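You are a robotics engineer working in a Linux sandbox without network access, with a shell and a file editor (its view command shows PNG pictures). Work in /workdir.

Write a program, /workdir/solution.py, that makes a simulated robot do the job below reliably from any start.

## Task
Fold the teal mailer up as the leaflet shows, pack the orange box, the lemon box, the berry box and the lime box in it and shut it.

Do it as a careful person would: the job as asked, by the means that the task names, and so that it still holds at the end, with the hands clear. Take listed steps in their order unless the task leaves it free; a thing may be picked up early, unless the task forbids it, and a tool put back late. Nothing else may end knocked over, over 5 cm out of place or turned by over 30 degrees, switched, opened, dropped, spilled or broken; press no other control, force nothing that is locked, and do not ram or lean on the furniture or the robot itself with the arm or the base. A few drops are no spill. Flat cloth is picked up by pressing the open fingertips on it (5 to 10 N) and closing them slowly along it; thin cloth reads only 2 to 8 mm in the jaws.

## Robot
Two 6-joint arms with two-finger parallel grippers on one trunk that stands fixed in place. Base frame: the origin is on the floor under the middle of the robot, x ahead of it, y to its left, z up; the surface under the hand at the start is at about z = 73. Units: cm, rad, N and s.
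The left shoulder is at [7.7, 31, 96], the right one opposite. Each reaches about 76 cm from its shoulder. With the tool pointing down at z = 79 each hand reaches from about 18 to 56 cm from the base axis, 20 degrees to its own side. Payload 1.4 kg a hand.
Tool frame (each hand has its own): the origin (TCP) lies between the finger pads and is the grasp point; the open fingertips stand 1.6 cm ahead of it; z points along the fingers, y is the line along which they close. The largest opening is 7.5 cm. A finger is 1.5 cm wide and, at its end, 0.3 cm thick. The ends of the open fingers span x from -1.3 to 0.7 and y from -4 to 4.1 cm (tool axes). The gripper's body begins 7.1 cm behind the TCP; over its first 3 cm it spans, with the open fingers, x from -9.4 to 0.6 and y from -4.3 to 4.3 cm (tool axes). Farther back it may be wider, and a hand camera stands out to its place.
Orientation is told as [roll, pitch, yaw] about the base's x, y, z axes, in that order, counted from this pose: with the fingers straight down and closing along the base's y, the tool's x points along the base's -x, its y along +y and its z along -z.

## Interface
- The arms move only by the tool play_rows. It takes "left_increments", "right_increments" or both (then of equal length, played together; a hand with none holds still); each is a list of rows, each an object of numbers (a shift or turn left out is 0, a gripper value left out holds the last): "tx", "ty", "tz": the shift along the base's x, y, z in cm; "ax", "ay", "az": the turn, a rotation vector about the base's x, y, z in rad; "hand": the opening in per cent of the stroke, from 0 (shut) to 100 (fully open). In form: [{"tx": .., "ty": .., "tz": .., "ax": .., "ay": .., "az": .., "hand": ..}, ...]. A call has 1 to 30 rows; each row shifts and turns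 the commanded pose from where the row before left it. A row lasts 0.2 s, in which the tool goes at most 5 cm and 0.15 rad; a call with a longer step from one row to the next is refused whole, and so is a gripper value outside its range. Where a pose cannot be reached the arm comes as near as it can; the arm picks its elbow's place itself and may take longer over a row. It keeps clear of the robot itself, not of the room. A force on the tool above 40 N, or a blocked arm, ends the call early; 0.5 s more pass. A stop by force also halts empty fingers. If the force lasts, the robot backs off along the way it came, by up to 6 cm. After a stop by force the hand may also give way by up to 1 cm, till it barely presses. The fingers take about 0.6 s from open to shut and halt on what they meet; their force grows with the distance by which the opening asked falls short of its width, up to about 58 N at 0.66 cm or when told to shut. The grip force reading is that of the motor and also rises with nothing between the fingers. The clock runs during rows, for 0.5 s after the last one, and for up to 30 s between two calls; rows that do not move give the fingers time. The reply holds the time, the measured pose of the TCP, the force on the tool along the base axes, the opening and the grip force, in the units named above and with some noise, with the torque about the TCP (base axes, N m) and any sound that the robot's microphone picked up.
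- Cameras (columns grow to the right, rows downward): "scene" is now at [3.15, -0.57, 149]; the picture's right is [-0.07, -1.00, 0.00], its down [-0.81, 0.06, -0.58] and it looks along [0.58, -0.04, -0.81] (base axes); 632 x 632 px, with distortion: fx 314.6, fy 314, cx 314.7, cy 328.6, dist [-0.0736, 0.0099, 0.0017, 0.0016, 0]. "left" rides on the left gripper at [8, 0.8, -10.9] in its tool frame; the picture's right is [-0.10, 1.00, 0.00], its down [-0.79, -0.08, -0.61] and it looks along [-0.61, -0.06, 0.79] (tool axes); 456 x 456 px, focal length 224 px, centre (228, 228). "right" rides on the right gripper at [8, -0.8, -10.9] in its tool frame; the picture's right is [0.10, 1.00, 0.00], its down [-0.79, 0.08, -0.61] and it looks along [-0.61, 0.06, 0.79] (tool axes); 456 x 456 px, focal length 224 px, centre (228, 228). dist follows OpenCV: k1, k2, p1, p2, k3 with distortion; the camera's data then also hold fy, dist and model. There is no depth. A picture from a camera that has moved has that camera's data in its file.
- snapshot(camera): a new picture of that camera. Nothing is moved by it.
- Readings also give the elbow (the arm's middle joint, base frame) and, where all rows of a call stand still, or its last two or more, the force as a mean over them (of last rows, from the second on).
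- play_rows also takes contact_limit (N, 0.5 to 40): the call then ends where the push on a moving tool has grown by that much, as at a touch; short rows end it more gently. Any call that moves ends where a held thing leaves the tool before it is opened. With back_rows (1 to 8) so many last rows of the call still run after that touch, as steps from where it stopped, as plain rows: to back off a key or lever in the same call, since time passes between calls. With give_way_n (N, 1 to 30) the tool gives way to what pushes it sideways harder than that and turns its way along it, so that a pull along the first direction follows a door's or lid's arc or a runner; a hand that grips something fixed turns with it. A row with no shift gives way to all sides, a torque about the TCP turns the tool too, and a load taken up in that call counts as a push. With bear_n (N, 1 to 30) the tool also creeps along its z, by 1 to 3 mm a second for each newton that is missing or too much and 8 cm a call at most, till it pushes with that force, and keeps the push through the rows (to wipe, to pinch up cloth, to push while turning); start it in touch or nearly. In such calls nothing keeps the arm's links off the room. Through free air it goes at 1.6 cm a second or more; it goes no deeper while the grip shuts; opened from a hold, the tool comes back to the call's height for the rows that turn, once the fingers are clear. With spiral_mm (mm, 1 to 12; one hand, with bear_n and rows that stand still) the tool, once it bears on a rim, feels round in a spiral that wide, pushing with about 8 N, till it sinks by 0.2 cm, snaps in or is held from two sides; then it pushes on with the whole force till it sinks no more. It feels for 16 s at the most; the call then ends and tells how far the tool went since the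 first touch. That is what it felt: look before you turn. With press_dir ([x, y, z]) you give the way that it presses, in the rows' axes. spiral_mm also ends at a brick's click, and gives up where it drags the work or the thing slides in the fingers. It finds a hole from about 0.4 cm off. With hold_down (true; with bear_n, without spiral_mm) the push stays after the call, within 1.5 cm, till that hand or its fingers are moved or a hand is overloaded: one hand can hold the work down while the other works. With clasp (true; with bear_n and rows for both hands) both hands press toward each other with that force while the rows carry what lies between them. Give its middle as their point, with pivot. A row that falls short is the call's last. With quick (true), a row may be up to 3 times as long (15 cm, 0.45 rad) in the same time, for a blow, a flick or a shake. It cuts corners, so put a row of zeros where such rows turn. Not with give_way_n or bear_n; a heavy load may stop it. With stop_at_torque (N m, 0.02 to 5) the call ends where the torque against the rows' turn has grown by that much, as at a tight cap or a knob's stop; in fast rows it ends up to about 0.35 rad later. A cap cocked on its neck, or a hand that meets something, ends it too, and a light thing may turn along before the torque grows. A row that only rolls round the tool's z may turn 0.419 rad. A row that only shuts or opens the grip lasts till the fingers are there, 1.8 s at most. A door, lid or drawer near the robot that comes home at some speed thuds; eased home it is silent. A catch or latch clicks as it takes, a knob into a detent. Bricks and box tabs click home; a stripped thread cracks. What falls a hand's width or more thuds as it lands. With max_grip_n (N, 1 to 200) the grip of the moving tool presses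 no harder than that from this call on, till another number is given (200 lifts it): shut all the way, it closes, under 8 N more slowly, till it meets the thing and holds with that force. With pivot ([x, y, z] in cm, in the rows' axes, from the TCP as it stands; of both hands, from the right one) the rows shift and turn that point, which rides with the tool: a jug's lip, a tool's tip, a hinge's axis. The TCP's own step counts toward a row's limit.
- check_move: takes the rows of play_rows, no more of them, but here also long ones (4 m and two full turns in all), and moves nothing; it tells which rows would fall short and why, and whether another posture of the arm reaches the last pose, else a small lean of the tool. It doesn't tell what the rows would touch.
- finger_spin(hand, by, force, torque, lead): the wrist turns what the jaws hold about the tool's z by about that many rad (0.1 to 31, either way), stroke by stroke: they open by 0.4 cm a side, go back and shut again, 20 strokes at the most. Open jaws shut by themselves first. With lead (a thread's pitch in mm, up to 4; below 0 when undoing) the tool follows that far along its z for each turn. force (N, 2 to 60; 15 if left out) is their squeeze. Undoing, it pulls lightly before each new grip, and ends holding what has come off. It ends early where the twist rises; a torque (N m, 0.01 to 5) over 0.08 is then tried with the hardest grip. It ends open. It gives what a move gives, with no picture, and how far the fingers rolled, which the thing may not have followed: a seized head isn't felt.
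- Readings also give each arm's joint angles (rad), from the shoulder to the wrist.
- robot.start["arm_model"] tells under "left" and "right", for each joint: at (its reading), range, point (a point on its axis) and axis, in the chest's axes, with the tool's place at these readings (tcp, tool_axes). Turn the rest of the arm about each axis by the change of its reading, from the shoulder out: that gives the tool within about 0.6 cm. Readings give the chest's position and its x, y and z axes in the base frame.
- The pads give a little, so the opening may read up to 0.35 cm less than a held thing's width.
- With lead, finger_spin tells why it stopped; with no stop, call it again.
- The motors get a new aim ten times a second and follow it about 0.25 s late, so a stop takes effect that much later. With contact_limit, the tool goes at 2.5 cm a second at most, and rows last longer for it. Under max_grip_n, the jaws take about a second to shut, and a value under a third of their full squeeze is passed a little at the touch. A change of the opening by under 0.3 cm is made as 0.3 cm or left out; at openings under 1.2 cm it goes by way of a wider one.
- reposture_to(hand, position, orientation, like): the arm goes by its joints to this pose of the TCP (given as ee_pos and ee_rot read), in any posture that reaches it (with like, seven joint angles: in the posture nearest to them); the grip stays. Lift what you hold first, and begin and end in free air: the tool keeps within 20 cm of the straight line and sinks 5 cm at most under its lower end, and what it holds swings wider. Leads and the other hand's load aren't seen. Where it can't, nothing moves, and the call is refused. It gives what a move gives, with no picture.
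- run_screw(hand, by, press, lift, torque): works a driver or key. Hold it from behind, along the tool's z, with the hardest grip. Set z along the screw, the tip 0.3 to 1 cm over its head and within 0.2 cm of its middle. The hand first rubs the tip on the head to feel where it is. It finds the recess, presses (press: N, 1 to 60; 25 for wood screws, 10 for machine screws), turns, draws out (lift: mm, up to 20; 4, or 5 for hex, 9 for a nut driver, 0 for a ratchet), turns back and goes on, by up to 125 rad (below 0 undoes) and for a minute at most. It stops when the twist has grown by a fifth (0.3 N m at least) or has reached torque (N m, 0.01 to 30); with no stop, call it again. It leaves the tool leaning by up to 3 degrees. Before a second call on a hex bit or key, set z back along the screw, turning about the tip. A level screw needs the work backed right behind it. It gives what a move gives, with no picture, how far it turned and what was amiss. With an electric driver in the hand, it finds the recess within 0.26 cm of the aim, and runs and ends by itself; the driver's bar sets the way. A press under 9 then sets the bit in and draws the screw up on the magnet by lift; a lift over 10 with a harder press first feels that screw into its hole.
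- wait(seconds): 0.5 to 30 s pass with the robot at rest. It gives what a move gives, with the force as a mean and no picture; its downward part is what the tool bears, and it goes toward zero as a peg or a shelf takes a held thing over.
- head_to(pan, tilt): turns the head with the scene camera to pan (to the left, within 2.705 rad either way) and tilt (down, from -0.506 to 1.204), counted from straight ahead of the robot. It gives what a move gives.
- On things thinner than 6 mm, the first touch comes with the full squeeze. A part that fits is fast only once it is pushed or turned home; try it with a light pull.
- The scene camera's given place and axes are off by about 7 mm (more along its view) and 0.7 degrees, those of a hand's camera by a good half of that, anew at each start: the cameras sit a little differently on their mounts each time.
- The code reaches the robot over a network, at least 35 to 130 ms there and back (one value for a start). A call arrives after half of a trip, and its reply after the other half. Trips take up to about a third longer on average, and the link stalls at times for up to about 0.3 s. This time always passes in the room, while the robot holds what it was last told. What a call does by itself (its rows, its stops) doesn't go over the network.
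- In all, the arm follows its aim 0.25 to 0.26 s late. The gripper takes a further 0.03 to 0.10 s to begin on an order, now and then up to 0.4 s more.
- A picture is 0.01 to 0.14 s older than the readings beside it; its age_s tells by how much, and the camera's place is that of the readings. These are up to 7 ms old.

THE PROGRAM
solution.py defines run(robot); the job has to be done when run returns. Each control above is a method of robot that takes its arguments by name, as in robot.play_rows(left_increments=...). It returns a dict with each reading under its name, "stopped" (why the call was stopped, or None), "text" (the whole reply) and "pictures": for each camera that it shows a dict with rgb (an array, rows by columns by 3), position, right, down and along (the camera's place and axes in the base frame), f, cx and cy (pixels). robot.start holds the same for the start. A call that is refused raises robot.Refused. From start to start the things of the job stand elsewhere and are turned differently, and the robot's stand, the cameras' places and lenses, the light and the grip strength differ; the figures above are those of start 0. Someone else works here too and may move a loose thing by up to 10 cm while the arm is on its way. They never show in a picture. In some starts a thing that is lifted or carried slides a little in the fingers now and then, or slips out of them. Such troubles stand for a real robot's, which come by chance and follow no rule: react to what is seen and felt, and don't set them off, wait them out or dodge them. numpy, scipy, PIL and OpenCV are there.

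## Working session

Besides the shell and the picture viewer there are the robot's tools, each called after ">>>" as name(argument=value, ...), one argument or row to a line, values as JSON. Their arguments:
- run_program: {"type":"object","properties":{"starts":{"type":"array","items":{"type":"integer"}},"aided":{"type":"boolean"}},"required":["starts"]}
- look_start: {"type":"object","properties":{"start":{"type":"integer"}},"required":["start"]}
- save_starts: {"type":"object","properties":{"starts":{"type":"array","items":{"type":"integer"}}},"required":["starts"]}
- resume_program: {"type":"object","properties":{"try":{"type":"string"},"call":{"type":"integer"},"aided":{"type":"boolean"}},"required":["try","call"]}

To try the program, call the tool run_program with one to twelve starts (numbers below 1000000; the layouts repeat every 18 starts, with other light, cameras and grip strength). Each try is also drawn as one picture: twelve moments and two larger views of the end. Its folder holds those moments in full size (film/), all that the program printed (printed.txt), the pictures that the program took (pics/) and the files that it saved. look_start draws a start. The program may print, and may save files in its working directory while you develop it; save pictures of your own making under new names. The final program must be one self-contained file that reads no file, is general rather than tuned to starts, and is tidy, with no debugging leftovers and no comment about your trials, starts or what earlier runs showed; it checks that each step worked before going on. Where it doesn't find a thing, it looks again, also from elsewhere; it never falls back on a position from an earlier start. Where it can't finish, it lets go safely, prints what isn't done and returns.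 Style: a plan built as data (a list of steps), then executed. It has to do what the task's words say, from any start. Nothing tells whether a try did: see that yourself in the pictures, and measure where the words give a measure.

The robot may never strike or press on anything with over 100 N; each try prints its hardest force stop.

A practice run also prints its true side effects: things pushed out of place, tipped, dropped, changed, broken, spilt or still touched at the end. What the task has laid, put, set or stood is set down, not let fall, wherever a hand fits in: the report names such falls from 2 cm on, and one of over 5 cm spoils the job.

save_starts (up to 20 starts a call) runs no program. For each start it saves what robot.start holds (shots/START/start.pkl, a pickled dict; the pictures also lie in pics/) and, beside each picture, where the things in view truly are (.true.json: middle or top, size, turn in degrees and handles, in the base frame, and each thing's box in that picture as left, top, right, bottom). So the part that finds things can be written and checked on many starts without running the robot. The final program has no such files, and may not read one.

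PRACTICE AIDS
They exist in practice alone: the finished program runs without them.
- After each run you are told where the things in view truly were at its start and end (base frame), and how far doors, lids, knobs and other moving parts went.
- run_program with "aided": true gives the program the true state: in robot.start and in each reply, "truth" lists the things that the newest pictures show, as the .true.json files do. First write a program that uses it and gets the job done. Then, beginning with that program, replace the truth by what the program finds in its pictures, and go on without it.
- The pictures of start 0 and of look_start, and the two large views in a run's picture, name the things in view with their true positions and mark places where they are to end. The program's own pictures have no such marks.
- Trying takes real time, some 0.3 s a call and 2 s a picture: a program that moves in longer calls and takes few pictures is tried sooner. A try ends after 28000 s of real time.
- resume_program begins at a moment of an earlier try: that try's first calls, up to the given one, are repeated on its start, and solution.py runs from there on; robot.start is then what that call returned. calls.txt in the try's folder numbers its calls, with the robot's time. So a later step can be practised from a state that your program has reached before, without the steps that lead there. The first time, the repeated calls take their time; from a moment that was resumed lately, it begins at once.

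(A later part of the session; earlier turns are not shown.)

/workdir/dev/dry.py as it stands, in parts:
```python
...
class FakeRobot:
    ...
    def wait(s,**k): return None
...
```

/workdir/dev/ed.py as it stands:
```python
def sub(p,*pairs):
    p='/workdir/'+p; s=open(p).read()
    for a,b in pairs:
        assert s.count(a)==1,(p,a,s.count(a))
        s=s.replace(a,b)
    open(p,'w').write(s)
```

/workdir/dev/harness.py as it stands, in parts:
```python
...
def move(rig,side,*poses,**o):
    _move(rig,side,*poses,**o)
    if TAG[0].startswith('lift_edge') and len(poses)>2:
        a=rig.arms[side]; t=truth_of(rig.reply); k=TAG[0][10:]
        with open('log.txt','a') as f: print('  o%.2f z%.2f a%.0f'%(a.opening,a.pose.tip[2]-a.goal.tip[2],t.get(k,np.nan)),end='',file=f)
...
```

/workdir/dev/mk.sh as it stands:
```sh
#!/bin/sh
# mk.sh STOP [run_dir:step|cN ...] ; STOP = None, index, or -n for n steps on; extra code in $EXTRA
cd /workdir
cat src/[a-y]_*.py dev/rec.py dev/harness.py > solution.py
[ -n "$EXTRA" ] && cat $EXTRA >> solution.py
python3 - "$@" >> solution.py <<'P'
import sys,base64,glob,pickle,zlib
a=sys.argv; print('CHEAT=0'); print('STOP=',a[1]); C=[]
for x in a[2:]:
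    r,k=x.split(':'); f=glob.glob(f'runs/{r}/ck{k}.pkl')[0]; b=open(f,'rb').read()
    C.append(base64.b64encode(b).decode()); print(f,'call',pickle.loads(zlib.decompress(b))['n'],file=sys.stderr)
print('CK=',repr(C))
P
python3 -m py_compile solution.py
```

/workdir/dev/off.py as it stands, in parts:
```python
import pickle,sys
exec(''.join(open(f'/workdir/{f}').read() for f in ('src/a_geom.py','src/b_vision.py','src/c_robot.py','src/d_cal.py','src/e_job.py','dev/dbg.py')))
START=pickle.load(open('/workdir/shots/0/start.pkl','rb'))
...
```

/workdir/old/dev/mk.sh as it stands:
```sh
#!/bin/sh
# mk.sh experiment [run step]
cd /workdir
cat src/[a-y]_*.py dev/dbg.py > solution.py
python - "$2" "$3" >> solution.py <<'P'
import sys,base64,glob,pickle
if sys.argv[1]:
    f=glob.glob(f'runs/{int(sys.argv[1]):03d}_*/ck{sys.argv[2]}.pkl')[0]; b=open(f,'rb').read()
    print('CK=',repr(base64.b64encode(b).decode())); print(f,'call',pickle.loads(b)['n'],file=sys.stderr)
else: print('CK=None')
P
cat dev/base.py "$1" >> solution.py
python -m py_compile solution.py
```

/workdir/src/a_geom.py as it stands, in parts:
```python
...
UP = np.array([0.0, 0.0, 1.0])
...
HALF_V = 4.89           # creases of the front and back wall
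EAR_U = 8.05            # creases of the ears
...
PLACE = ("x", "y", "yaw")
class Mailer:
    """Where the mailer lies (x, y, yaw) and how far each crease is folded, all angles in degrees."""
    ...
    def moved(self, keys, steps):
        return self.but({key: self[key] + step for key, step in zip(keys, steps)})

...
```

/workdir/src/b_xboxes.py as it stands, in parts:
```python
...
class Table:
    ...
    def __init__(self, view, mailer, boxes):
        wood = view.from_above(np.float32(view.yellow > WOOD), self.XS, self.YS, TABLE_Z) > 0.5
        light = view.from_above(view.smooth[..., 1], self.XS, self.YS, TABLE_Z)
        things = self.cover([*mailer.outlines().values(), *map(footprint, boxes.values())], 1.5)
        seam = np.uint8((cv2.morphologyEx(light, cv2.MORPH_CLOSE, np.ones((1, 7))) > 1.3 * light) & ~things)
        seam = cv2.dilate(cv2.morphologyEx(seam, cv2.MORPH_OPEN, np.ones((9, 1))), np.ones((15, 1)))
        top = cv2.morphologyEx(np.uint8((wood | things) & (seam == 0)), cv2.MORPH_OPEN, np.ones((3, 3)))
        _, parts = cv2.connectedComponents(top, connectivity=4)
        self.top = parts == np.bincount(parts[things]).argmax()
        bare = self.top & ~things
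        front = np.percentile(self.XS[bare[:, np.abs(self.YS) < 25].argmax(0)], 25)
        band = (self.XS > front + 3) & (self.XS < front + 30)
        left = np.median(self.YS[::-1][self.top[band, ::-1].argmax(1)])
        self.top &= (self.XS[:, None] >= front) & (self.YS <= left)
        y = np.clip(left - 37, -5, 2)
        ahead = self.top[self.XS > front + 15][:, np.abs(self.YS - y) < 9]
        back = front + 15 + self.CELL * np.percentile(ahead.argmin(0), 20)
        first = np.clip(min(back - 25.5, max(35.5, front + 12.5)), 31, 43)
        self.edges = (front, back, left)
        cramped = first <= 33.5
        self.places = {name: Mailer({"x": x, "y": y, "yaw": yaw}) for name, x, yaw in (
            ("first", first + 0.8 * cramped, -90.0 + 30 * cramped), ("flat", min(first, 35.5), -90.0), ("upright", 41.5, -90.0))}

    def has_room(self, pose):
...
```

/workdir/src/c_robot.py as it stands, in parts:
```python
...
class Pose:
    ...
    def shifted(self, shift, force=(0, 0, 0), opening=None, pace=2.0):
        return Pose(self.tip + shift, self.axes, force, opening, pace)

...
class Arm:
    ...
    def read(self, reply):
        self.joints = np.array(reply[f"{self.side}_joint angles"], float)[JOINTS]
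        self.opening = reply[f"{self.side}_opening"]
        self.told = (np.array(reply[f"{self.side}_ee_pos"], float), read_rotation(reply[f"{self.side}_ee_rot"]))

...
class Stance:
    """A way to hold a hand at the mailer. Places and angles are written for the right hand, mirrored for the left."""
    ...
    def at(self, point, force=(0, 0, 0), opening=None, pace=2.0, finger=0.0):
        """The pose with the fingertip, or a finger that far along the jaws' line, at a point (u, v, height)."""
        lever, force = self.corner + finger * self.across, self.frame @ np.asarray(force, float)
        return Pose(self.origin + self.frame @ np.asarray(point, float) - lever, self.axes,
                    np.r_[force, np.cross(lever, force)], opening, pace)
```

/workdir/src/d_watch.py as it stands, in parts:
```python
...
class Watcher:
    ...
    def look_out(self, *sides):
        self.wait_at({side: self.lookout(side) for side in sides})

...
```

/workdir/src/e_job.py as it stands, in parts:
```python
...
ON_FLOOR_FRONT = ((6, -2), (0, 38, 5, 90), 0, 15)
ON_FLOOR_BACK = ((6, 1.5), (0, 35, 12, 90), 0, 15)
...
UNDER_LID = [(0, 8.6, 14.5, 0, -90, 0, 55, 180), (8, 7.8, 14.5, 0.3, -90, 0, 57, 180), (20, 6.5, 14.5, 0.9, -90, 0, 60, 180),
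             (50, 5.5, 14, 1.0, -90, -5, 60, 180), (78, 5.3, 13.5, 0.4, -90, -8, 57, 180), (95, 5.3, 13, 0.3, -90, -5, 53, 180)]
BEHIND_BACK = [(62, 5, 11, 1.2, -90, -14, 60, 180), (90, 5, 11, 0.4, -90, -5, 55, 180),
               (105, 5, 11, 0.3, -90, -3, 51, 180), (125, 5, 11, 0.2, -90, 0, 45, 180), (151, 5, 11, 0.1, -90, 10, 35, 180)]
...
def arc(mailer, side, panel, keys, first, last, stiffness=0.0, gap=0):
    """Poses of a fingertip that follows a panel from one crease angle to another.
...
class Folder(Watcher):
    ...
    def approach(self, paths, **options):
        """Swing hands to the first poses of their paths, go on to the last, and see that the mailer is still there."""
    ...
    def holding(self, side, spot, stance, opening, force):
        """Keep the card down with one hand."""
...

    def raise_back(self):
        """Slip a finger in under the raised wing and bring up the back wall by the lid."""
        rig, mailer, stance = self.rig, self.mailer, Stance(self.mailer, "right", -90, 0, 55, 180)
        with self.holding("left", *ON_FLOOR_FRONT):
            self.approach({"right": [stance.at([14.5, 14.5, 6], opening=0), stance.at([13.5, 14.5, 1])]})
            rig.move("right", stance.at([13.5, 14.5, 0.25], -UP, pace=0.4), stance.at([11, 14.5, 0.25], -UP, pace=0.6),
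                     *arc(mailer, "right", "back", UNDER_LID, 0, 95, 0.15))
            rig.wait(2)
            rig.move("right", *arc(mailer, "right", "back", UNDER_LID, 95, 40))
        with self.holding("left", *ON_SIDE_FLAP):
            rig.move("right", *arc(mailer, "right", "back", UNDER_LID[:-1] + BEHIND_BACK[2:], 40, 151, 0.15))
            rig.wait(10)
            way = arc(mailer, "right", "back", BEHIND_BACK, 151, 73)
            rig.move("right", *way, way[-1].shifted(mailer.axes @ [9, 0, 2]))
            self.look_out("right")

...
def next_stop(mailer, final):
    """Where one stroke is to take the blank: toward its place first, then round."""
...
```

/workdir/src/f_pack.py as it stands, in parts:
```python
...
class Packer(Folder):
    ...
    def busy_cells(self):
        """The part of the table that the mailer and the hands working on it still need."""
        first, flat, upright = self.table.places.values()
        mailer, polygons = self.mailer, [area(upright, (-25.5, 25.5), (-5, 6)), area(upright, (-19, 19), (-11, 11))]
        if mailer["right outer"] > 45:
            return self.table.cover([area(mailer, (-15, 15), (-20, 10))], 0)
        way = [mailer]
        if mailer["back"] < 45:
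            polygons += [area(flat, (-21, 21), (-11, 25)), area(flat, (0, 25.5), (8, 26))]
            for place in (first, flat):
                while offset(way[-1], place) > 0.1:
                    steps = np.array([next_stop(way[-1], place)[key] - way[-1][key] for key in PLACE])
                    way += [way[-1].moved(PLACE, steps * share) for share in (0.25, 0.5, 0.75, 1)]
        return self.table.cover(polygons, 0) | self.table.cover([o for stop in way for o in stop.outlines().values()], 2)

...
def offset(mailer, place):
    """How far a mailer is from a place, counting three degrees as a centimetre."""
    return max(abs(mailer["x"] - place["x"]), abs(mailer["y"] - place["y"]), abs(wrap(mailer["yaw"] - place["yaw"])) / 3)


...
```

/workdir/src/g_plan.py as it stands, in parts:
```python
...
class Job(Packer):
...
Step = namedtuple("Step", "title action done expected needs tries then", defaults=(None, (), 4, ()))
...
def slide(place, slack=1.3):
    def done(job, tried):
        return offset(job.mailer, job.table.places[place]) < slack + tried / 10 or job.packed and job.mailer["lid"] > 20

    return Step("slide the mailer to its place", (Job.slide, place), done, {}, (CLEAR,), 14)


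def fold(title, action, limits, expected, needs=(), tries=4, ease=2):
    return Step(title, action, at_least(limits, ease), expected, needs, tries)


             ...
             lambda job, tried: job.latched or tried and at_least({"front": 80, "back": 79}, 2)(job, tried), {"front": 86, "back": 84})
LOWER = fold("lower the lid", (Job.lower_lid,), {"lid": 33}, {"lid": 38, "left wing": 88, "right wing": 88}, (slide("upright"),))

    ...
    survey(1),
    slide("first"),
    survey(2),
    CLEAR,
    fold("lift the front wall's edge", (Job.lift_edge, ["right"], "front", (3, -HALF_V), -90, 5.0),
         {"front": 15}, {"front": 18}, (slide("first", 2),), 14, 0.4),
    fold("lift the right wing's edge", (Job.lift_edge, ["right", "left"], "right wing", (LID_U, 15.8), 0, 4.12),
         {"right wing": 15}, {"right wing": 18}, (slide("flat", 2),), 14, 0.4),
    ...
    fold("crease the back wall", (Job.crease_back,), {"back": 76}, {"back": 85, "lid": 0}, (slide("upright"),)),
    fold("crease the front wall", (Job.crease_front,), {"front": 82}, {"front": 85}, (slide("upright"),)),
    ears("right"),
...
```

>>> resume_program(
  try="163_start63",
  call=105,
  aided=true,
)

```text
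start 63: the program ran to its end; ended at 222 s after 15 calls; force stops 0; side effects: none; picture: runs/166_start63/film.png
truly, at the start (base frame, cm): teal mailer middle [28.0, -2.5, 73.1], turned -90.0 degrees; orange box middle [39.0, 30.8, 73.9], turned 124.0 degrees; teal mailer inside top [28.4, -2.5, 73.2], turned -90.0 degrees; lemon box middle [38.3, -18.2, 73.9], turned -162.0 degrees; berry box middle [50.4, 26.1, 73.9], turned -176.0 degrees; lime box middle [52.3, -29.6, 73.9], turned 120.0 degrees; teal mailer right back ear middle [35.2, -12.6, 73.1], turned to 0.0 degrees (shut 90.0, open 0.0); teal mailer right wall top middle [28.0, -16.0, 73.1], turned to -0.0 degrees (shut 90.0, open 0.0); teal mailer right lid wing middle [42.9, -11.8, 73.1], turned to 0.0 degrees (shut 90.0, open 0.0); teal mailer right inner wall middle [28.0, -18.7, 73.1], turned to -0.0 degrees (shut 90.0, open 0.0); teal mailer right outer wall middle [28.0, -13.3, 73.1], turned to -0.0 degrees (shut 90.0, open 0.0); teal mailer back wall middle [35.4, -2.5, 73.1], turned to -0.0 degrees (shut 90.0, open 0.0); teal mailer lid middle [42.7, -2.5, 73.1], turned to -0.0 degrees (shut 90.0, open 0.0); teal mailer right front ear middle [20.8, -12.6, 73.1], turned to -0.0 degrees (shut 90.0, open 0.0); mill crank middle [39.0, 50.3, 76.1], turned -90.0 degrees; teal mailer tuck flap middle [49.7, -2.5, 73.1], turned to -0.0 degrees (shut 90.0, open 0.0)
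truly, at the end (base frame, cm): teal mailer middle [34.8, -1.5, 73.1], turned -59.0 degrees; orange box middle [39.0, 30.8, 73.9], turned 124.0 degrees; teal mailer inside top [35.2, -1.3, 73.2], turned -59.0 degrees; lemon box middle [38.1, -30.2, 73.9], turned 180.0 degrees; berry box middle [50.4, 26.1, 73.9], turned -176.0 degrees; lime box middle [38.0, -37.2, 73.9], turned 180.0 degrees; cracked liner middle [39.5, -49.0, 81.7], turned 90.0 degrees; flask cup middle [37.5, -65.0, 89.6], turned -90.0 degrees; mill crank middle [39.0, 50.3, 76.1], turned -90.0 degrees; domed thumb nut middle [45.0, 47.0, 75.0], turned 90.0 degrees; ring burr middle [33.5, 58.5, 74.3], turned -120.0 degrees; parts board middle [45.0, 50.0, 74.1], turned -90.0 degrees; mill spindle middle [51.0, 53.5, 80.0], turned 90.0 degrees; setting wheel middle [45.0, 53.3, 74.4], turned 90.0 degrees; flask casing middle [37.5, -65.0, 80.5], turned -90.0 degrees; cone burr middle [51.0, 47.0, 75.1], turned 90.0 degrees
truly, parts that move: teal mailer right back ear turns from 90 (shut) to 0 (open) degrees: 0 at the start, 0 to 0.1 on the way, 0.1 at the end; teal mailer right wall top turns from 90 (shut) to 0 (open) degrees: -0 at the start, -0 to 0.4 on the way, 0.4 at the end; teal mailer right lid wing turns from 90 (shut) to 0 (open) degrees: 0 at the start, 0 to 0 on the way, 0 at the end; teal mailer right inner wall turns from 90 (shut) to 0 (open) degrees: -0 at the start, -0 to 0.1 on the way, 0.1 at the end; teal mailer right outer wall turns from 90 (shut) to 0 (open) degrees: -0 at the start, -0 to 0.2 on the way, 0.2 at the end; teal mailer back wall turns from 90 (shut) to 0 (open) degrees: -0 at the start, -0 to -0 on the way, -0 at the end; teal mailer lid turns from 90 (shut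) to 0 (open) degrees: -0 at the start, -0 to -0 on the way, -0 at the end; teal mailer right front ear turns from 90 (shut) to 0 (open) degrees: -0 at the start, -0 to 0.1 on the way, 0.1 at the end
{'share': 0.45, 'grip': 6, 'least': 32, 'target': 45} p32 | o7.49 r-1.0 a0 | o7.02 r-0.5 a1 | o6.74 r10.7 a16 | o4.06 r19.2 a6 | o7.46 r-2.0 a6
DONE 5
c 120 cpu 0 {}
```

>>> resume_program(
  try="163_start65",
  call=120,
  aided=true,
)

```text
start 65: the program ran to its end; ended at 294 s after 54 calls; force stops 0; side effects: none; picture: runs/167_start65/film.png
truly, at the start (base frame, cm): teal mailer middle [28.3, -8.4, 73.1], turned -90.0 degrees; orange box middle [26.4, 13.1, 73.9], turned -13.0 degrees; teal mailer inside top [28.7, -8.3, 73.2], turned -90.0 degrees; lemon box middle [42.1, -37.9, 73.9], turned -35.0 degrees; berry box middle [43.9, 6.7, 74.0], turned 130.0 degrees; lime box middle [25.2, -37.6, 73.9], turned 4.0 degrees; teal mailer left wall top middle [28.2, 5.2, 73.1], turned to 0.0 degrees (shut 90.0, open 0.0); teal mailer left outer wall middle [28.3, 2.4, 73.1], turned to 0.0 degrees (shut 90.0, open 0.0); teal mailer left inner wall middle [28.2, 7.8, 73.1], turned to 0.0 degrees (shut 90.0, open 0.0); teal mailer left front ear middle [21.0, 1.8, 73.1], turned to -0.0 degrees (shut 90.0, open 0.0); teal mailer left back ear middle [35.5, 1.8, 73.1], turned to 0.0 degrees (shut 90.0, open 0.0); teal mailer front wall middle [20.9, -8.4, 73.1], turned to -0.0 degrees (shut 90.0, open 0.0); teal mailer back wall middle [35.7, -8.3, 73.1], turned to -0.0 degrees (shut 90.0, open 0.0); teal mailer right inner wall middle [28.3, -24.5, 73.1], turned to -0.0 degrees (shut 90.0, open 0.0); teal mailer left lid wing middle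 [43.1, 1.0, 73.1], turned to -0.0 degrees (shut 90.0, open 0.0); teal mailer right wall top middle [28.3, -21.9, 73.1], turned to -0.0 degrees (shut 90.0, open 0.0)
truly, at the end (base frame, cm): teal mailer middle [30.5, -5.7, 73.1], turned -62.0 degrees; orange box middle [53.8, 20.1, 73.9], turned 0.0 degrees; teal mailer inside top [30.9, -5.5, 73.2], turned -62.0 degrees; lemon box middle [42.1, -37.9, 73.9], turned -35.0 degrees; berry box middle [37.6, -46.7, 73.9], turned 179.0 degrees; lime box middle [25.2, -37.6, 73.9], turned 4.0 degrees; mill crank middle [39.0, 40.3, 76.1], turned -90.0 degrees; ring burr middle [33.5, 48.5, 74.3], turned -120.0 degrees; cracked liner middle [39.5, -59.0, 81.7], turned 90.0 degrees; domed thumb nut middle [45.0, 37.0, 75.0], turned 90.0 degrees; setting wheel middle [45.0, 43.3, 74.4], turned 90.0 degrees; mill spindle middle [51.0, 43.5, 80.0], turned 90.0 degrees; parts board middle [45.0, 40.0, 74.1], turned -90.0 degrees; cone burr middle [51.0, 37.0, 75.1], turned 90.0 degrees; teal mailer right front ear middle [28.9, -18.0, 73.1], turned to 0.1 degrees (shut 90.0, open 0.0); teal mailer right inner wall middle [38.1, -20.0, 73.2], turned to -0.0 degrees (shut 90.0, open 0.0)
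truly, parts that move: teal mailer left wall top turns from 90 (shut) to 0 (open) degrees: 0 at the start, 0 to 0 on the way, 0 at the end; teal mailer left outer wall turns from 90 (shut) to 0 (open) degrees: 0 at the start, 0 to 0.2 on the way, 0.2 at the end; teal mailer left inner wall turns from 90 (shut) to 0 (open) degrees: 0 at the start, 0 to 0 on the way, 0 at the end; teal mailer left front ear turns from 90 (shut) to 0 (open) degrees: -0 at the start, -0 to 0.1 on the way, 0.1 at the end; teal mailer left back ear turns from 90 (shut) to 0 (open) degrees: 0 at the start, 0 to 0.3 on the way, 0.2 at the end; teal mailer front wall turns from 90 (shut) to 0 (open) degrees: -0 at the start, -0 to 0.9 on the way, 0.3 at the end; teal mailer back wall turns from 90 (shut) to 0 (open) degrees: -0 at the start, -0 to 0.1 on the way, 0.1 at the end; teal mailer right inner wall turns from 90 (shut) to 0 (open) degrees: -0 at the start, -0 to -0 on the way, -0 at the end
{'share': 0.45, 'grip': 6, 'least': 32, 'target': 45} p40 | o7.48 r-0.8 a0 | o6.60 r-0.1 a0 | o4.08 r9.9 a0 | o7.48 r-1.9 a0
{'share': 0.45, 'grip': 6, 'least': 32, 'target': 45} p36 | o7.48 r-0.7 a0 | o6.36 r0.0 a1 | o4.59 r9.9 a0 | o7.45 r-2.1 a0
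{'share': 0.45, 'grip': 6, 'least': 32, 'target': 45} p40 | o7.45 r-0.9 a0 | o7.00 r-0.1 a1 | o4.22 r9.4 a0 | o7.51 r-2.0 a0
{'share': 0.45, 'grip': 6, 'least': 32, 'target': 45} p40 | o7.48 r-1.0 a0 | o7.04 r-0.3 a1 | o5.24 r10.2 a0 | o3.94 r19.1 a0 | o7.45 r-1.9 a0
DONE 5
c 174 cpu 1 {}
```

>>> resume_program(
  try="163_start59",
  call=97,
  aided=true,
)

```text
start 59: the program ran to its end; ended at 260 s after 50 calls; force stops 0; side effects: none; picture: runs/168_start59/film.png
truly, at the start (base frame, cm): teal mailer middle [37.2, 0.6, 73.1], turned -57.0 degrees; orange box middle [46.4, 32.7, 73.9], turned 145.0 degrees; teal mailer inside top [37.6, 0.8, 73.2], turned -57.0 degrees; lemon box middle [54.5, -17.8, 73.9], turned -93.0 degrees; berry box middle [61.9, 18.7, 73.9], turned -51.0 degrees; lime box middle [52.3, -29.8, 73.9], turned 125.0 degrees; teal mailer left inner wall middle [28.5, 14.3, 73.1], turned to -0.0 degrees (shut 90.0, open 0.0); teal mailer left wall top middle [29.9, 12.0, 73.1], turned to -0.0 degrees (shut 90.0, open 0.0); teal mailer left outer wall middle [31.4, 9.7, 73.1], turned to -0.0 degrees (shut 90.0, open 0.0); teal mailer left back ear middle [37.9, 13.1, 73.1], turned to 0.0 degrees (shut 90.0, open 0.0); teal mailer left front ear middle [25.7, 5.3, 73.1], turned to -0.0 degrees (shut 90.0, open 0.0); flask cup middle [47.5, -60.0, 89.6], turned -90.0 degrees; cracked liner middle [49.5, -44.0, 81.7], turned 90.0 degrees; teal mailer left lid wing middle [44.7, 16.4, 73.1], turned to 0.0 degrees (shut 90.0, open 0.0); teal mailer back wall middle [43.5, 4.6, 73.1], turned to -0.0 degrees (shut 90.0, open 0.0); teal mailer front wall middle [31.0, -3.3, 73.1], turned to 0.0 degrees (shut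 90.0, open 0.0)
truly, at the end (base frame, cm): teal mailer middle [34.7, 1.9, 73.1], turned -89.0 degrees; orange box middle [46.4, 32.7, 73.9], turned 145.0 degrees; teal mailer inside top [35.1, 1.9, 73.2], turned -89.0 degrees; lemon box middle [37.1, -26.8, 73.9], turned -180.0 degrees; berry box middle [35.1, 35.9, 73.9], turned 1.0 degrees; lime box middle [52.3, -29.8, 73.9], turned 125.0 degrees; cracked liner middle [49.5, -44.0, 81.7], turned 90.0 degrees; flask casing middle [47.5, -60.0, 80.5], turned -90.0 degrees; teal mailer left inner wall middle [34.3, 18.1, 73.1], turned to -0.0 degrees (shut 90.0, open 0.0); mill crank middle [49.0, 55.3, 76.1], turned -90.0 degrees; teal mailer left wall top middle [34.4, 15.4, 73.1], turned to -0.0 degrees (shut 90.0, open 0.0); ring burr middle [43.5, 63.5, 74.3], turned -120.0 degrees; teal mailer right inner wall middle [35.0, -14.3, 73.2], turned to -0.0 degrees (shut 90.0, open 0.0); domed thumb nut middle [55.0, 52.0, 75.0], turned 90.0 degrees; teal mailer left front ear middle [27.2, 11.9, 73.1], turned to 0.0 degrees (shut 90.0, open 0.0); teal mailer left outer wall middle [34.5, 12.7, 73.1], turned to 0.0 degrees (shut 90.0, open 0.0)
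truly, parts that move: teal mailer left inner wall turns from 90 (shut) to 0 (open) degrees: -0 at the start, -0 to -0 on the way, -0 at the end; teal mailer left wall top turns from 90 (shut) to 0 (open) degrees: -0 at the start, -0 to -0 on the way, -0 at the end; teal mailer left outer wall turns from 90 (shut) to 0 (open) degrees: -0 at the start, -0 to -0 on the way, 0 at the end; teal mailer left back ear turns from 90 (shut) to 0 (open) degrees: 0 at the start, -0.1 to 0 on the way, 0 at the end; teal mailer left front ear turns from 90 (shut) to 0 (open) degrees: -0 at the start, -0 to -0 on the way, 0 at the end; teal mailer left lid wing turns from 90 (shut) to 0 (open) degrees: 0 at the start, 0 to 0 on the way, -0 at the end; teal mailer back wall turns from 90 (shut) to 0 (open) degrees: -0 at the start, -0 to 0.1 on the way, -0 at the end; teal mailer front wall turns from 90 (shut) to 0 (open) degrees: 0 at the start, 0 to 1.1 on the way, 0.2 at the end
{'share': 0.45, 'grip': 6, 'least': 32, 'target': 45} p32 | o7.49 r-0.3 a0 | o6.08 r0.3 a1 | o4.14 r11.0 a1 | o7.45 r-1.1 a1
{'share': 0.45, 'grip': 6, 'least': 32, 'target': 45} p32 | o7.45 r-0.6 a1 | o6.31 r-0.3 a1 | o5.09 r10.6 a0 | o4.10 r20.1 a0 | o7.49 r-1.7 a0
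{'share': 0.45, 'grip': 6, 'least': 32, 'target': 45} p32 | o7.49 r-0.7 a0 | o6.35 r-0.5 a0 | o4.86 r10.7 a1 | o3.84 r20.2 a1 | o7.45 r-1.3 a1
{'share': 0.45, 'grip': 6, 'least': 32, 'target': 45} p32 | o7.45 r-0.5 a1 | o6.42 r-0.3 a1 | o6.19 r11.0 a0 | o3.84 r20.2 a0 | o7.49 r-0.9 a0
DONE 5
c 147 cpu 1 {}
```

>>> resume_program(
  try="163_start61",
  call=115,
  aided=true,
)

```text
start 61: the program ran to its end; ended at 303 s after 52 calls; force stops 0; side effects: none; picture: runs/169_start61/film.png
truly, at the start (base frame, cm): teal mailer middle [36.0, -8.8, 73.1], turned -61.0 degrees; orange box middle [50.0, 10.5, 74.0], turned 128.0 degrees; teal mailer inside top [36.3, -8.6, 73.2], turned -61.0 degrees; lemon box middle [37.3, -39.4, 73.9], turned -88.0 degrees; berry box middle [36.0, 17.2, 73.9], turned -20.0 degrees; lime box middle [51.9, -27.5, 73.9], turned 174.0 degrees; teal mailer left inner wall middle [28.2, 5.4, 73.1], turned to 0.0 degrees (shut 90.0, open 0.0); teal mailer left wall top middle [29.4, 3.0, 73.1], turned to 0.0 degrees (shut 90.0, open 0.0); teal mailer right front ear middle [34.5, -21.2, 73.1], turned to -0.0 degrees (shut 90.0, open 0.0); teal mailer left back ear middle [37.4, 3.5, 73.1], turned to 0.0 degrees (shut 90.0, open 0.0); teal mailer left outer wall middle [30.8, 0.6, 73.1], turned to 0.0 degrees (shut 90.0, open 0.0); teal mailer right inner wall middle [43.8, -23.0, 73.1], turned to -0.0 degrees (shut 90.0, open 0.0); teal mailer right wall top middle [42.5, -20.7, 73.1], turned to -0.0 degrees (shut 90.0, open 0.0); teal mailer right outer wall middle [41.2, -18.3, 73.1], turned to -0.0 degrees (shut 90.0, open 0.0); teal mailer left lid wing middle [44.5, 6.5, 73.1], turned to 0.0 degrees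 (shut 90.0, open 0.0); teal mailer left front ear middle [24.7, -3.4, 73.1], turned to -0.0 degrees (shut 90.0, open 0.0)
truly, at the end (base frame, cm): teal mailer middle [34.2, -4.5, 73.1], turned -92.0 degrees; orange box middle [37.2, 25.4, 73.9], turned 180.0 degrees; teal mailer inside top [34.5, -4.5, 73.2], turned -92.0 degrees; lemon box middle [37.3, -39.4, 73.9], turned -88.0 degrees; berry box middle [53.1, 18.2, 73.9], turned 0.0 degrees; lime box middle [47.0, -33.9, 73.9], turned -179.0 degrees; cracked liner middle [44.5, -54.0, 81.7], turned 90.0 degrees; mill crank middle [44.0, 45.3, 76.1], turned -90.0 degrees; ring burr middle [38.5, 53.5, 74.3], turned -120.0 degrees; domed thumb nut middle [50.0, 42.0, 75.0], turned 90.0 degrees; flask cup middle [42.5, -70.0, 89.6], turned -90.0 degrees; teal mailer right inner wall middle [33.5, -20.7, 73.1], turned to -0.0 degrees (shut 90.0, open 0.0); setting wheel middle [50.0, 48.3, 74.4], turned 90.0 degrees; parts board middle [50.0, 45.0, 74.1], turned -90.0 degrees; teal mailer right wall top middle [33.6, -18.0, 73.1], turned to 0.5 degrees (shut 90.0, open 0.0); mill spindle middle [56.0, 48.5, 80.0], turned 90.0 degrees
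truly, parts that move: teal mailer left inner wall turns from 90 (shut) to 0 (open) degrees: 0 at the start, 0 to 0 on the way, 0 at the end; teal mailer left wall top turns from 90 (shut) to 0 (open) degrees: 0 at the start, 0 to 0 on the way, -0 at the end; teal mailer right front ear turns from 90 (shut) to 0 (open) degrees: -0 at the start, -0 to 0.5 on the way, 0.5 at the end; teal mailer left back ear turns from 90 (shut) to 0 (open) degrees: 0 at the start, -0.1 to 0 on the way, -0 at the end; teal mailer left outer wall turns from 90 (shut) to 0 (open) degrees: 0 at the start, 0 to 0.3 on the way, 0 at the end; teal mailer right inner wall turns from 90 (shut) to 0 (open) degrees: -0 at the start, -0 to -0 on the way, -0 at the end; teal mailer right wall top turns from 90 (shut) to 0 (open) degrees: -0 at the start, -0 to 0.6 on the way, 0.5 at the end; teal mailer right outer wall turns from 90 (shut) to 0 (open) degrees: -0 at the start, -0 to 0.6 on the way, 0.1 at the end
{'share': 0.45, 'grip': 6, 'least': 32, 'target': 45} p32 | o7.47 r-0.5 a0 | o5.81 r0.2 a2 | o4.18 r11.4 a0 | o7.51 r-1.5 a0
{'share': 0.45, 'grip': 6, 'least': 32, 'target': 45} p32 | o7.47 r-0.6 a0 | o6.07 r-0.5 a0 | o4.62 r10.1 a1 | o7.51 r-1.5 a1
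{'share': 0.45, 'grip': 6, 'least': 32, 'target': 45} p32 | o7.47 r-1.0 a1 | o5.88 r-0.1 a2 | o5.29 r11.5 a14 | o3.92 r21.9 a1 | o7.47 r-1.8 a1
{'share': 0.45, 'grip': 6, 'least': 32, 'target': 45} p32 | o7.44 r-0.4 a1 | o5.77 r0.3 a3 | o5.22 r12.0 a15 | o3.89 r22.7 a0 | o7.51 r-1.5 a1
DONE 5
c 167 cpu 1 {}
```

```bash
cd /workdir; cat > /tmp/e3.py <<'EOF'
exec(open('/workdir/dev/ed.py').read())
sub('src/e_job.py',
("""BEHIND_BACK = [""", """UNDER_FRONT = [(0, 9.2, -7.8, 0, -90, 0, 56, 180), (10, 8.4, -8.2, 0.3, -90, 0, 57, 180), (25, 7.3, -8.5, 0.8, -90, 0, 58, 180),
               (55, 6.6, -8.6, 0.8, -90, 5, 58, 180)]
BEHIND_BACK = ["""),
("""    def raise_back(self):
        \"\"\"Slip a finger in under the raised wing and bring up the back wall by the lid.\"\"\"
        rig, mailer, stance = self.rig, self.mailer, Stance(self.mailer, "right", -90, 0, 55, 180)
        with self.holding("left", *ON_FLOOR_FRONT):
            self.approach({"right": [stance.at([14.5, 14.5, 6], opening=0), stance.at([13.5, 14.5, 1])]})
            rig.move("right", stance.at([13.5, 14.5, 0.25], -UP, pace=0.4), stance.at([11, 14.5, 0.25], -UP, pace=0.6),
                     *arc(mailer, "right", "back", UNDER_LID, 0, 95, 0.15))
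""", """    def slip_under(self, panel, keys):
        \"\"\"Slip a finger in under a raised flap, and on under the wall that it hangs from, and bring that wall up.\"\"\"
        stance, (_, u, v, *_) = Stance(self.mailer, "right", *keys[0][4:]), keys[0]
        self.approach({"right": [stance.at([u + 6, v, 6], opening=0), stance.at([u + 5, v, 1])]})
        self.rig.move("right", stance.at([u + 5, v, 0.25], -UP, pace=0.4), stance.at([u + 2.4, v, 0.25], -UP, pace=0.6),
                      *arc(self.mailer, "right", panel, keys, 0, keys[-1][0], 0.15))

    def raise_front(self):
        self.lifted.discard("right front ear")
        with self.holding("left", *ON_FLOOR_BACK):
            self.slip_under("front", UNDER_FRONT)
            self.rig.wait(3)
            way = arc(self.mailer, "right", "front", UNDER_FRONT, 55, 20)
            self.rig.move("right", *way, way[-1].shifted(self.mailer.axes @ [7, -1, 1]))
            self.look_out("right")

    def raise_back(self):
        rig, mailer = self.rig, self.mailer
        with self.holding("left", *ON_FLOOR_FRONT):
            self.slip_under("back", UNDER_LID)
"""))
sub('src/b_xboxes.py',
("""        first = np.clip(min(back - 25.5, max(35.5, front + 12.5)), 31, 43)
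        self.edges = (front, back, left)
        cramped = first <= 33.5
        self.places = {name: Mailer({"x": x, "y": y, "yaw": yaw}) for name, x, yaw in (
            ("first", first + 0.8 * cramped, -90.0 + 30 * cramped), ("flat", min(first, 35.5), -90.0), ("upright", 41.5, -90.0))}
""", """        self.edges = (front, back, left)
        self.places = {name: Mailer({"x": x, "y": y, "yaw": -90.0})
                       for name, x in (("flat", np.clip(back - 25.5, 31, 35.5)), ("upright", 41.5))}
"""))
sub('src/f_pack.py',
("first, flat, upright = self.table.places.values()", "flat, upright = self.table.places.values()"),
("""            for place in (first, flat):
                while offset(way[-1], place) > 0.1:
                    steps = np.array([next_stop(way[-1], place)[key] - way[-1][key] for key in PLACE])
                    way += [way[-1].moved(PLACE, steps * share) for share in (0.25, 0.5, 0.75, 1)]
""", """            while offset(way[-1], flat) > 0.1:
                steps = np.array([next_stop(way[-1], flat)[key] - way[-1][key] for key in PLACE])
                way += [way[-1].moved(PLACE, steps * share) for share in (0.25, 0.5, 0.75, 1)]
"""))
sub('src/g_plan.py',
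("""    slide("first"),
""", """    slide("flat"),
"""),
("""    fold("lift the front wall's edge", (Job.lift_edge, ["right"], "front", (3, -HALF_V), -90, 5.0),
         {"front": 15}, {"front": 18}, (slide("first", 2),), 14, 0.4),
""", ""),
("""    fold("crease the front wall",""", """    fold("raise the front wall", (Job.raise_front,), {"front": 16}, {"front": 28, "right front ear": 18}, (slide("upright"), EAR)),
    fold("crease the front wall","""),
("""LOWER = fold(""", """EAR = Step("lift the right front ear's edge", (Job.lift_edge, ["right"], "right front ear", (EAR_U, -6.75), 0, 4.45, 8, 42),
           lambda job, _: "right front ear" in job.lifted or job.mailer["right front ear"] > 13, {"right front ear": 15},
           (slide("upright", 2),), 12)
LOWER = fold("""))
EOF
python3 /tmp/e3.py; grep -n '"first"' src/*.py; sed -n 1,40p dev/dry.py; grep -n "^== [789] " runs/163_start{59,61,62,66,67}/log.txt
```

```text
exec(open('/workdir/dev/lab.py').read())
src=open('/workdir/dev/off.py').read(); exec(src[src.index("START="):src.index("import json,glob")])
class FakeRobot:
    class Refused(Exception): pass
    start=START
    def wait(s,**k): return None
import os; FLIP=int(os.environ.get('FLIP',1)); NOTES={}
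def note(k,v): NOTES[k]=min(NOTES.get(k,99),v)
def play(self,tracks,holding=False,**o):
    count=max(len(r) for r in tracks.values()); job=JOB[0]
    for k in range(count):
        for side,rows in tracks.items():
            q,f,op=row_at(rows,(k+1)/count); a=self.arms[side]; a.wanted=a.joints=q; a.force=f
            if op is not None: a.opening=max(op,3.05 if job.carrying==side or o.get('max_grip_n')==15 and job.mode=='box' else 0) if job.mode!='lift' or op>=STROKE else op+2.8
            p=a.pose; lo,hi=a.chain.limits.T; lo=lo.copy(); lo[2]=.35; mg=np.degrees(np.minimum(q-lo,hi-q))
            if mg.min()<6: note(f'{side[0]}.j{mg.argmin()}',mg.min())
            if p.room<0: note(f'{side[0]}.body',p.room)
            if abs(q[3])>1.33 and not SW[0]: note(f'{side[0]}.-j3',-abs(q[3])*10)
        if k%2==0 and (SW[0] or k%6==0):
            Cs={h:cloud(h,a.pose,a.opening,a.joints)[0] for h,a in self.arms.items()}
            d=cKDTree(np.vstack(list(Cs['left'].values()))[::3]).query(np.vstack(list(Cs['right'].values()))[::3],distance_upper_bound=6)[0].min()
            if d<3.4: note('hands'+'~'*SW[0],d)
            if SW[0]:
                for h in tracks:
                    P=np.vstack([c[::4] for c in Cs[h].values()]); P=P[(np.abs(job.mailer.local(P))<[22,27,22]).all(1)]
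                    for m in job.states if len(P) else ():
                        fr=m.frames()
                        for n in PANELS:
                            d=pdist(P,n,fr).min()
                            if d<1.5: note(f'{h[0]}~{n}',d)
Rig.play=play; Rig.wait=lambda s,t:None; Rig.settle=lambda s,*a,**k:None; Rig.look=lambda s,c:None
_mb=Rig.move_both; SW=[0]; JOB=[None]
def mb(self,paths,**o):
    SW[0]=int(any(p[0].pace is None for p in paths.values())); _mb(self,paths,**o)
Rig.move_both=mb
Watcher.confirm=lambda s:None; Rig.aim_anew=lambda s,h:None
def dry(x0,y0,dyaw=0,dx=0,only=None):
    job=JOB[0]=Job(FakeRobot()); job.table=T=object.__new__(Table); T.edges=(20,70,y0+37); T.top=np.ones((len(T.XS),len(T.YS)),bool)
    T.places={n:Mailer(dict(x=x,y=y0,yaw=-90.+(n=='first')*float(os.environ.get('ROT',0)))) for n,x in (('first',x0),('flat',min(x0,35.5)),('upright',41.5))}
    job.mailer=T.places['first']; job.states=[job.mailer]; job.mode=''; job.rest(*SIDES); job.look_out(*SIDES)
runs/163_start59/log.txt:42:== 7 c299
runs/163_start59/log.txt:45:== 8 c311
runs/163_start59/log.txt:46:== 9 c311
runs/163_start61/log.txt:36:== 7 c259
runs/163_start61/log.txt:39:== 8 c271
runs/163_start61/log.txt:40:== 9 c271
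runs/163_start62/log.txt:44:== 7 c315
runs/163_start62/log.txt:47:== 8 c325
runs/163_start62/log.txt:48:== 9 c325
runs/163_start66/log.txt:38:== 7 c280
runs/163_start66/log.txt:41:== 8 c292
runs/163_start66/log.txt:42:== 9 c292
runs/163_start67/log.txt:42:== 7 c273
runs/163_start67/log.txt:45:== 8 c285
runs/163_start67/log.txt:46:== 9 c285
```

```bash
cd /workdir; sh dev/mk.sh 10
```

```text
(no output)
```

>>> run_program(
  starts=[63,65,57],
  aided=true,
)

```text
start 63: the program ran to its end; ended at 612 s after 324 calls; force stops 0; side effects: none; picture: runs/170_start63/film.png
truly, at the start (base frame, cm): teal mailer middle [28.0, -2.5, 73.1], turned -90.0 degrees; orange box middle [39.0, 30.8, 73.9], turned 124.0 degrees; teal mailer inside top [28.4, -2.5, 73.2], turned -90.0 degrees; lemon box middle [38.3, -18.2, 73.9], turned -162.0 degrees; berry box middle [50.4, 26.1, 73.9], turned -176.0 degrees; lime box middle [52.3, -29.6, 73.9], turned 120.0 degrees; teal mailer right back ear middle [35.2, -12.6, 73.1], turned to 0.0 degrees (shut 90.0, open 0.0); teal mailer right wall top middle [28.0, -16.0, 73.1], turned to -0.0 degrees (shut 90.0, open 0.0); teal mailer right lid wing middle [42.9, -11.8, 73.1], turned to 0.0 degrees (shut 90.0, open 0.0); teal mailer right inner wall middle [28.0, -18.7, 73.1], turned to -0.0 degrees (shut 90.0, open 0.0); teal mailer right outer wall middle [28.0, -13.3, 73.1], turned to -0.0 degrees (shut 90.0, open 0.0); teal mailer back wall middle [35.4, -2.5, 73.1], turned to -0.0 degrees (shut 90.0, open 0.0); teal mailer lid middle [42.7, -2.5, 73.1], turned to -0.0 degrees (shut 90.0, open 0.0); teal mailer right front ear middle [20.8, -12.6, 73.1], turned to -0.0 degrees (shut 90.0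, open 0.0); mill crank middle [39.0, 50.3, 76.1], turned -90.0 degrees; teal mailer tuck flap middle [49.7, -2.5, 73.1], turned to -0.0 degrees (shut 90.0, open 0.0)
truly, at the end (base frame, cm): teal mailer middle [42.6, 0.1, 73.1], turned -91.0 degrees; orange box middle [39.0, 30.8, 73.9], turned 124.0 degrees; teal mailer inside top [43.0, 0.1, 73.2], turned -91.0 degrees; lemon box middle [38.3, -29.9, 73.9], turned 179.0 degrees; berry box middle [54.4, 23.0, 73.9], turned 179.0 degrees; lime box middle [37.9, -36.6, 73.9], turned 180.0 degrees; cracked liner middle [39.5, -49.0, 81.7], turned 90.0 degrees; flask cup middle [37.5, -65.0, 89.6], turned -90.0 degrees; mill crank middle [39.0, 50.3, 76.1], turned -90.0 degrees; domed thumb nut middle [45.0, 47.0, 75.0], turned 90.0 degrees; ring burr middle [33.5, 58.5, 74.3], turned -120.0 degrees; parts board middle [45.0, 50.0, 74.1], turned -90.0 degrees; mill spindle middle [51.0, 53.5, 80.0], turned 90.0 degrees; setting wheel middle [45.0, 53.3, 74.4], turned 90.0 degrees; flask casing middle [37.5, -65.0, 80.5], turned -90.0 degrees; cone burr middle [51.0, 47.0, 75.1], turned 90.0 degrees
truly, parts that move: teal mailer right back ear turns from 90 (shut) to 0 (open) degrees: 0 at the start, -7.2 to 0.6 on the way, -1.2 at the end; teal mailer right wall top turns from 90 (shut) to 0 (open) degrees: -0 at the start, -0.1 to -0 on the way, -0.1 at the end; teal mailer right lid wing turns from 90 (shut) to 0 (open) degrees: 0 at the start, 0 to 41 on the way, 21.6 at the end; teal mailer right inner wall turns from 90 (shut) to 0 (open) degrees: -0 at the start, -0 to 0.2 on the way, 0.1 at the end; teal mailer right outer wall turns from 90 (shut) to 0 (open) degrees: -0 at the start, -0.2 to 0.2 on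 the way, 0 at the end; teal mailer back wall turns from 90 (shut) to 0 (open) degrees: -0 at the start, -0.3 to 144 on the way, 77.2 at the end; teal mailer lid turns from 90 (shut) to 0 (open) degrees: -0 at the start, -0 to 7.8 on the way, -0 at the end; teal mailer right front ear turns from 90 (shut) to 0 (open) degrees: -0 at the start, -0 to 118.5 on the way, 71 at the end
FAILED 8 could not raise the front wall
c 324 cpu 103 {'survey': 2, 'park': 3, 'lift_edge right wing': 2, 'lift_edge right front ear': 3, 'raise_front': 4}

start 65: the program ran to its end; ended at 586 s after 311 calls; force stops 0; side effects: none; picture: runs/170_start65/film.png
truly, at the start (base frame, cm): teal mailer middle [28.3, -8.4, 73.1], turned -90.0 degrees; orange box middle [26.4, 13.1, 73.9], turned -13.0 degrees; teal mailer inside top [28.7, -8.3, 73.2], turned -90.0 degrees; lemon box middle [42.1, -37.9, 73.9], turned -35.0 degrees; berry box middle [43.9, 6.7, 74.0], turned 130.0 degrees; lime box middle [25.2, -37.6, 73.9], turned 4.0 degrees; teal mailer left wall top middle [28.2, 5.2, 73.1], turned to 0.0 degrees (shut 90.0, open 0.0); teal mailer left outer wall middle [28.3, 2.4, 73.1], turned to 0.0 degrees (shut 90.0, open 0.0); teal mailer left inner wall middle [28.2, 7.8, 73.1], turned to 0.0 degrees (shut 90.0, open 0.0); teal mailer left front ear middle [21.0, 1.8, 73.1], turned to -0.0 degrees (shut 90.0, open 0.0); teal mailer left back ear middle [35.5, 1.8, 73.1], turned to 0.0 degrees (shut 90.0, open 0.0); teal mailer front wall middle [20.9, -8.4, 73.1], turned to -0.0 degrees (shut 90.0, open 0.0); teal mailer back wall middle [35.7, -8.3, 73.1], turned to -0.0 degrees (shut 90.0, open 0.0); teal mailer right inner wall middle [28.3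, -24.5, 73.1], turned to -0.0 degrees (shut 90.0, open 0.0); teal mailer left lid wing middle [43.1, 1.0, 73.1], turned to -0.0 degrees (shut 90.0, open 0.0); teal mailer right wall top middle [28.3, -21.9, 73.1], turned to -0.0 degrees (shut 90.0, open 0.0)
truly, at the end (base frame, cm): teal mailer middle [41.8, -5.1, 73.1], turned -91.0 degrees; orange box middle [53.4, 20.2, 73.9], turned 0.0 degrees; teal mailer inside top [42.2, -5.1, 73.2], turned -91.0 degrees; lemon box middle [42.1, -37.9, 73.9], turned -35.0 degrees; berry box middle [37.0, -46.5, 73.9], turned 0.0 degrees; lime box middle [25.2, -37.6, 73.9], turned 4.0 degrees; mill crank middle [39.0, 40.3, 76.1], turned -90.0 degrees; ring burr middle [33.5, 48.5, 74.3], turned -120.0 degrees; cracked liner middle [39.5, -59.0, 81.7], turned 90.0 degrees; domed thumb nut middle [45.0, 37.0, 75.0], turned 90.0 degrees; setting wheel middle [45.0, 43.3, 74.4], turned 90.0 degrees; mill spindle middle [51.0, 43.5, 80.0], turned 90.0 degrees; parts board middle [45.0, 40.0, 74.1], turned -90.0 degrees; cone burr middle [51.0, 37.0, 75.1], turned 90.0 degrees; mill body middle [47.0, 60.0, 76.5], turned -90.0 degrees; teal mailer right inner wall middle [41.6, -21.3, 73.1], turned to 0.0 degrees (shut 90.0, open 0.0)
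truly, parts that move: teal mailer left wall top turns from 90 (shut) to 0 (open) degrees: 0 at the start, -0.5 to 0 on the way, -0.1 at the end; teal mailer left outer wall turns from 90 (shut) to 0 (open) degrees: 0 at the start, -0.4 to 0.5 on the way, 0.2 at the end; teal mailer left inner wall turns from 90 (shut) to 0 (open) degrees: 0 at the start, 0 to 0.6 on the way, 0.1 at the end; teal mailer left front ear turns from 90 (shut) to 0 (open) degrees: -0 at the start, -0 to 0.9 on the way, 0.7 at the end; teal mailer left back ear turns from 90 (shut) to 0 (open) degrees: 0 at the start, -21.1 to 0.1 on the way, -8.6 at the end; teal mailer front wall turns from 90 (shut) to 0 (open) degrees: -0 at the start, -0 to 1.4 on the way, 0 at the end; teal mailer back wall turns from 90 (shut) to 0 (open) degrees: -0 at the start, -0.2 to 149.6 on the way, 80.6 at the end; teal mailer right inner wall turns from 90 (shut) to 0 (open) degrees: -0 at the start, -0 to 0.2 on the way, 0 at the end
FAILED 8 could not raise the front wall
c 311 cpu 93 {'survey': 2, 'park': 2, 'lift_edge right wing': 2, 'slide upright': 2, 'lift_edge right front ear': 3, 'raise_front': 4}

start 57: the program ran to its end; ended at 602 s after 322 calls; force stops 4, the hardest at 40 N; side effects: none; picture: runs/170_start57/film.png
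truly, at the start (base frame, cm): teal mailer middle [43.3, -1.9, 73.1], turned -56.0 degrees; teal mailer inside top [43.6, -1.7, 73.2], turned -56.0 degrees; lemon box middle [47.3, -26.7, 73.9], turned -168.0 degrees; berry box middle [69.2, 22.3, 73.9], turned 143.0 degrees; lime box middle [60.7, -21.5, 73.9], turned -82.0 degrees; teal mailer left inner wall middle [34.2, 11.5, 73.1], turned to -0.0 degrees (shut 90.0, open 0.0); teal mailer left wall top middle [35.7, 9.3, 73.1], turned to -0.0 degrees (shut 90.0, open 0.0); teal mailer left outer wall middle [37.2, 7.1, 73.1], turned to -0.0 degrees (shut 90.0, open 0.0); teal mailer left front ear middle [31.6, 2.5, 73.1], turned to -0.0 degrees (shut 90.0, open 0.0); flask cup middle [52.5, -60.0, 89.6], turned -90.0 degrees; teal mailer left back ear middle [43.6, 10.6, 73.1], turned to 0.0 degrees (shut 90.0, open 0.0); cracked liner middle [54.5, -44.0, 81.7], turned 90.0 degrees; teal mailer left lid wing middle [50.4, 14.1, 73.1], turned to 0.0 degrees (shut 90.0, open 0.0); teal mailer front wall middle [37.2, -6.0, 73.1], turned to 0.0 degrees (shut 90.0, open 0.0); flask casing middle [52.5, -60.0, 80.5], turned -90.0 degrees; teal mailer back wall middle [49.4, 2.3, 73.1], turned to -0.0 degrees (shut 90.0, open 0.0)
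truly, at the end (base frame, cm): teal mailer middle [41.3, 2.2, 73.1], turned -90.0 degrees; orange box middle [56.4, 30.5, 73.9], turned -11.0 degrees; teal mailer inside top [41.7, 2.2, 73.2], turned -90.0 degrees; lemon box middle [47.3, -26.7, 73.9], turned -168.0 degrees; berry box middle [69.2, 22.3, 73.9], turned 143.0 degrees; lime box middle [36.4, -26.8, 73.9], turned 180.0 degrees; flask cup middle [52.5, -60.0, 89.6], turned -90.0 degrees; cracked liner middle [54.5, -44.0, 81.7], turned 90.0 degrees; flask casing middle [52.5, -60.0, 80.5], turned -90.0 degrees; teal mailer left inner wall middle [41.3, 18.4, 73.1], turned to 0.1 degrees (shut 90.0, open 0.0); mill crank middle [54.0, 55.3, 76.1], turned -90.0 degrees; teal mailer left wall top middle [41.3, 15.7, 73.1], turned to -0.1 degrees (shut 90.0, open 0.0); teal mailer left front ear middle [34.1, 12.3, 73.1], turned to 0.1 degrees (shut 90.0, open 0.0); ring burr middle [48.5, 63.5, 74.3], turned -120.0 degrees; teal mailer right inner wall middle [41.3, -14.0, 73.1], turned to 0.1 degrees (shut 90.0, open 0.0); teal mailer left lid wing middle [48.7, 11.4, 82.7], turned to 0.3 degrees (shut 90.0, open 0.0)
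truly, parts that move: teal mailer left inner wall turns from 90 (shut) to 0 (open) degrees: -0 at the start, -0 to 0.5 on the way, 0.1 at the end; teal mailer left wall top turns from 90 (shut) to 0 (open) degrees: -0 at the start, -0.5 to -0 on the way, -0.1 at the end; teal mailer left outer wall turns from 90 (shut) to 0 (open) degrees: -0 at the start, -0.3 to 0.4 on the way, 0.1 at the end; teal mailer left front ear turns from 90 (shut) to 0 (open) degrees: -0 at the start, -0 to 0.1 on the way, 0.1 at the end; teal mailer left back ear turns from 90 (shut) to 0 (open) degrees: 0 at the start, -6.1 to 0.2 on the way, -1.1 at the end; teal mailer left lid wing turns from 90 (shut) to 0 (open) degrees: 0 at the start, 0 to 0.4 on the way, 0.3 at the end; teal mailer front wall turns from 90 (shut) to 0 (open) degrees: 0 at the start, 0 to 0.9 on the way, 0.9 at the end; teal mailer back wall turns from 90 (shut) to 0 (open) degrees: -0 at the start, -0.2 to 142.6 on the way, 75.4 at the end
move the boxes aside: the box is not in the jaws
raise the front wall: a move was cut short: stopped in row 9 (right hand): the force on the tool passed its limit at 40 N (the readings are from after the stop); the commanded pose is now the measured one
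raise the front wall: a move was cut short: stopped in row 8 (right hand): the force on the tool passed its limit at 40 N (the readings are from after the stop); the commanded pose is now the measured one
raise the front wall: a move was cut short: stopped in row 9 (right hand): the force on the tool passed its limit at 40 N (the readings are from after the stop); the commanded pose is now the measured one
raise the front wall: a move was cut short: stopped in row 8 (right hand): the force on the tool passed its limit at 40 N (the readings are from after the stop); the commanded pose is now the measured one
FAILED 8 could not raise the front wall
c 322 cpu 100 {'survey': 2, 'park': 2, 'slide flat': 2, 'lift_edge right wing': 2, 'slide upright': 2, 'lift_edge right front ear': 3, 'raise_front': 4}
```

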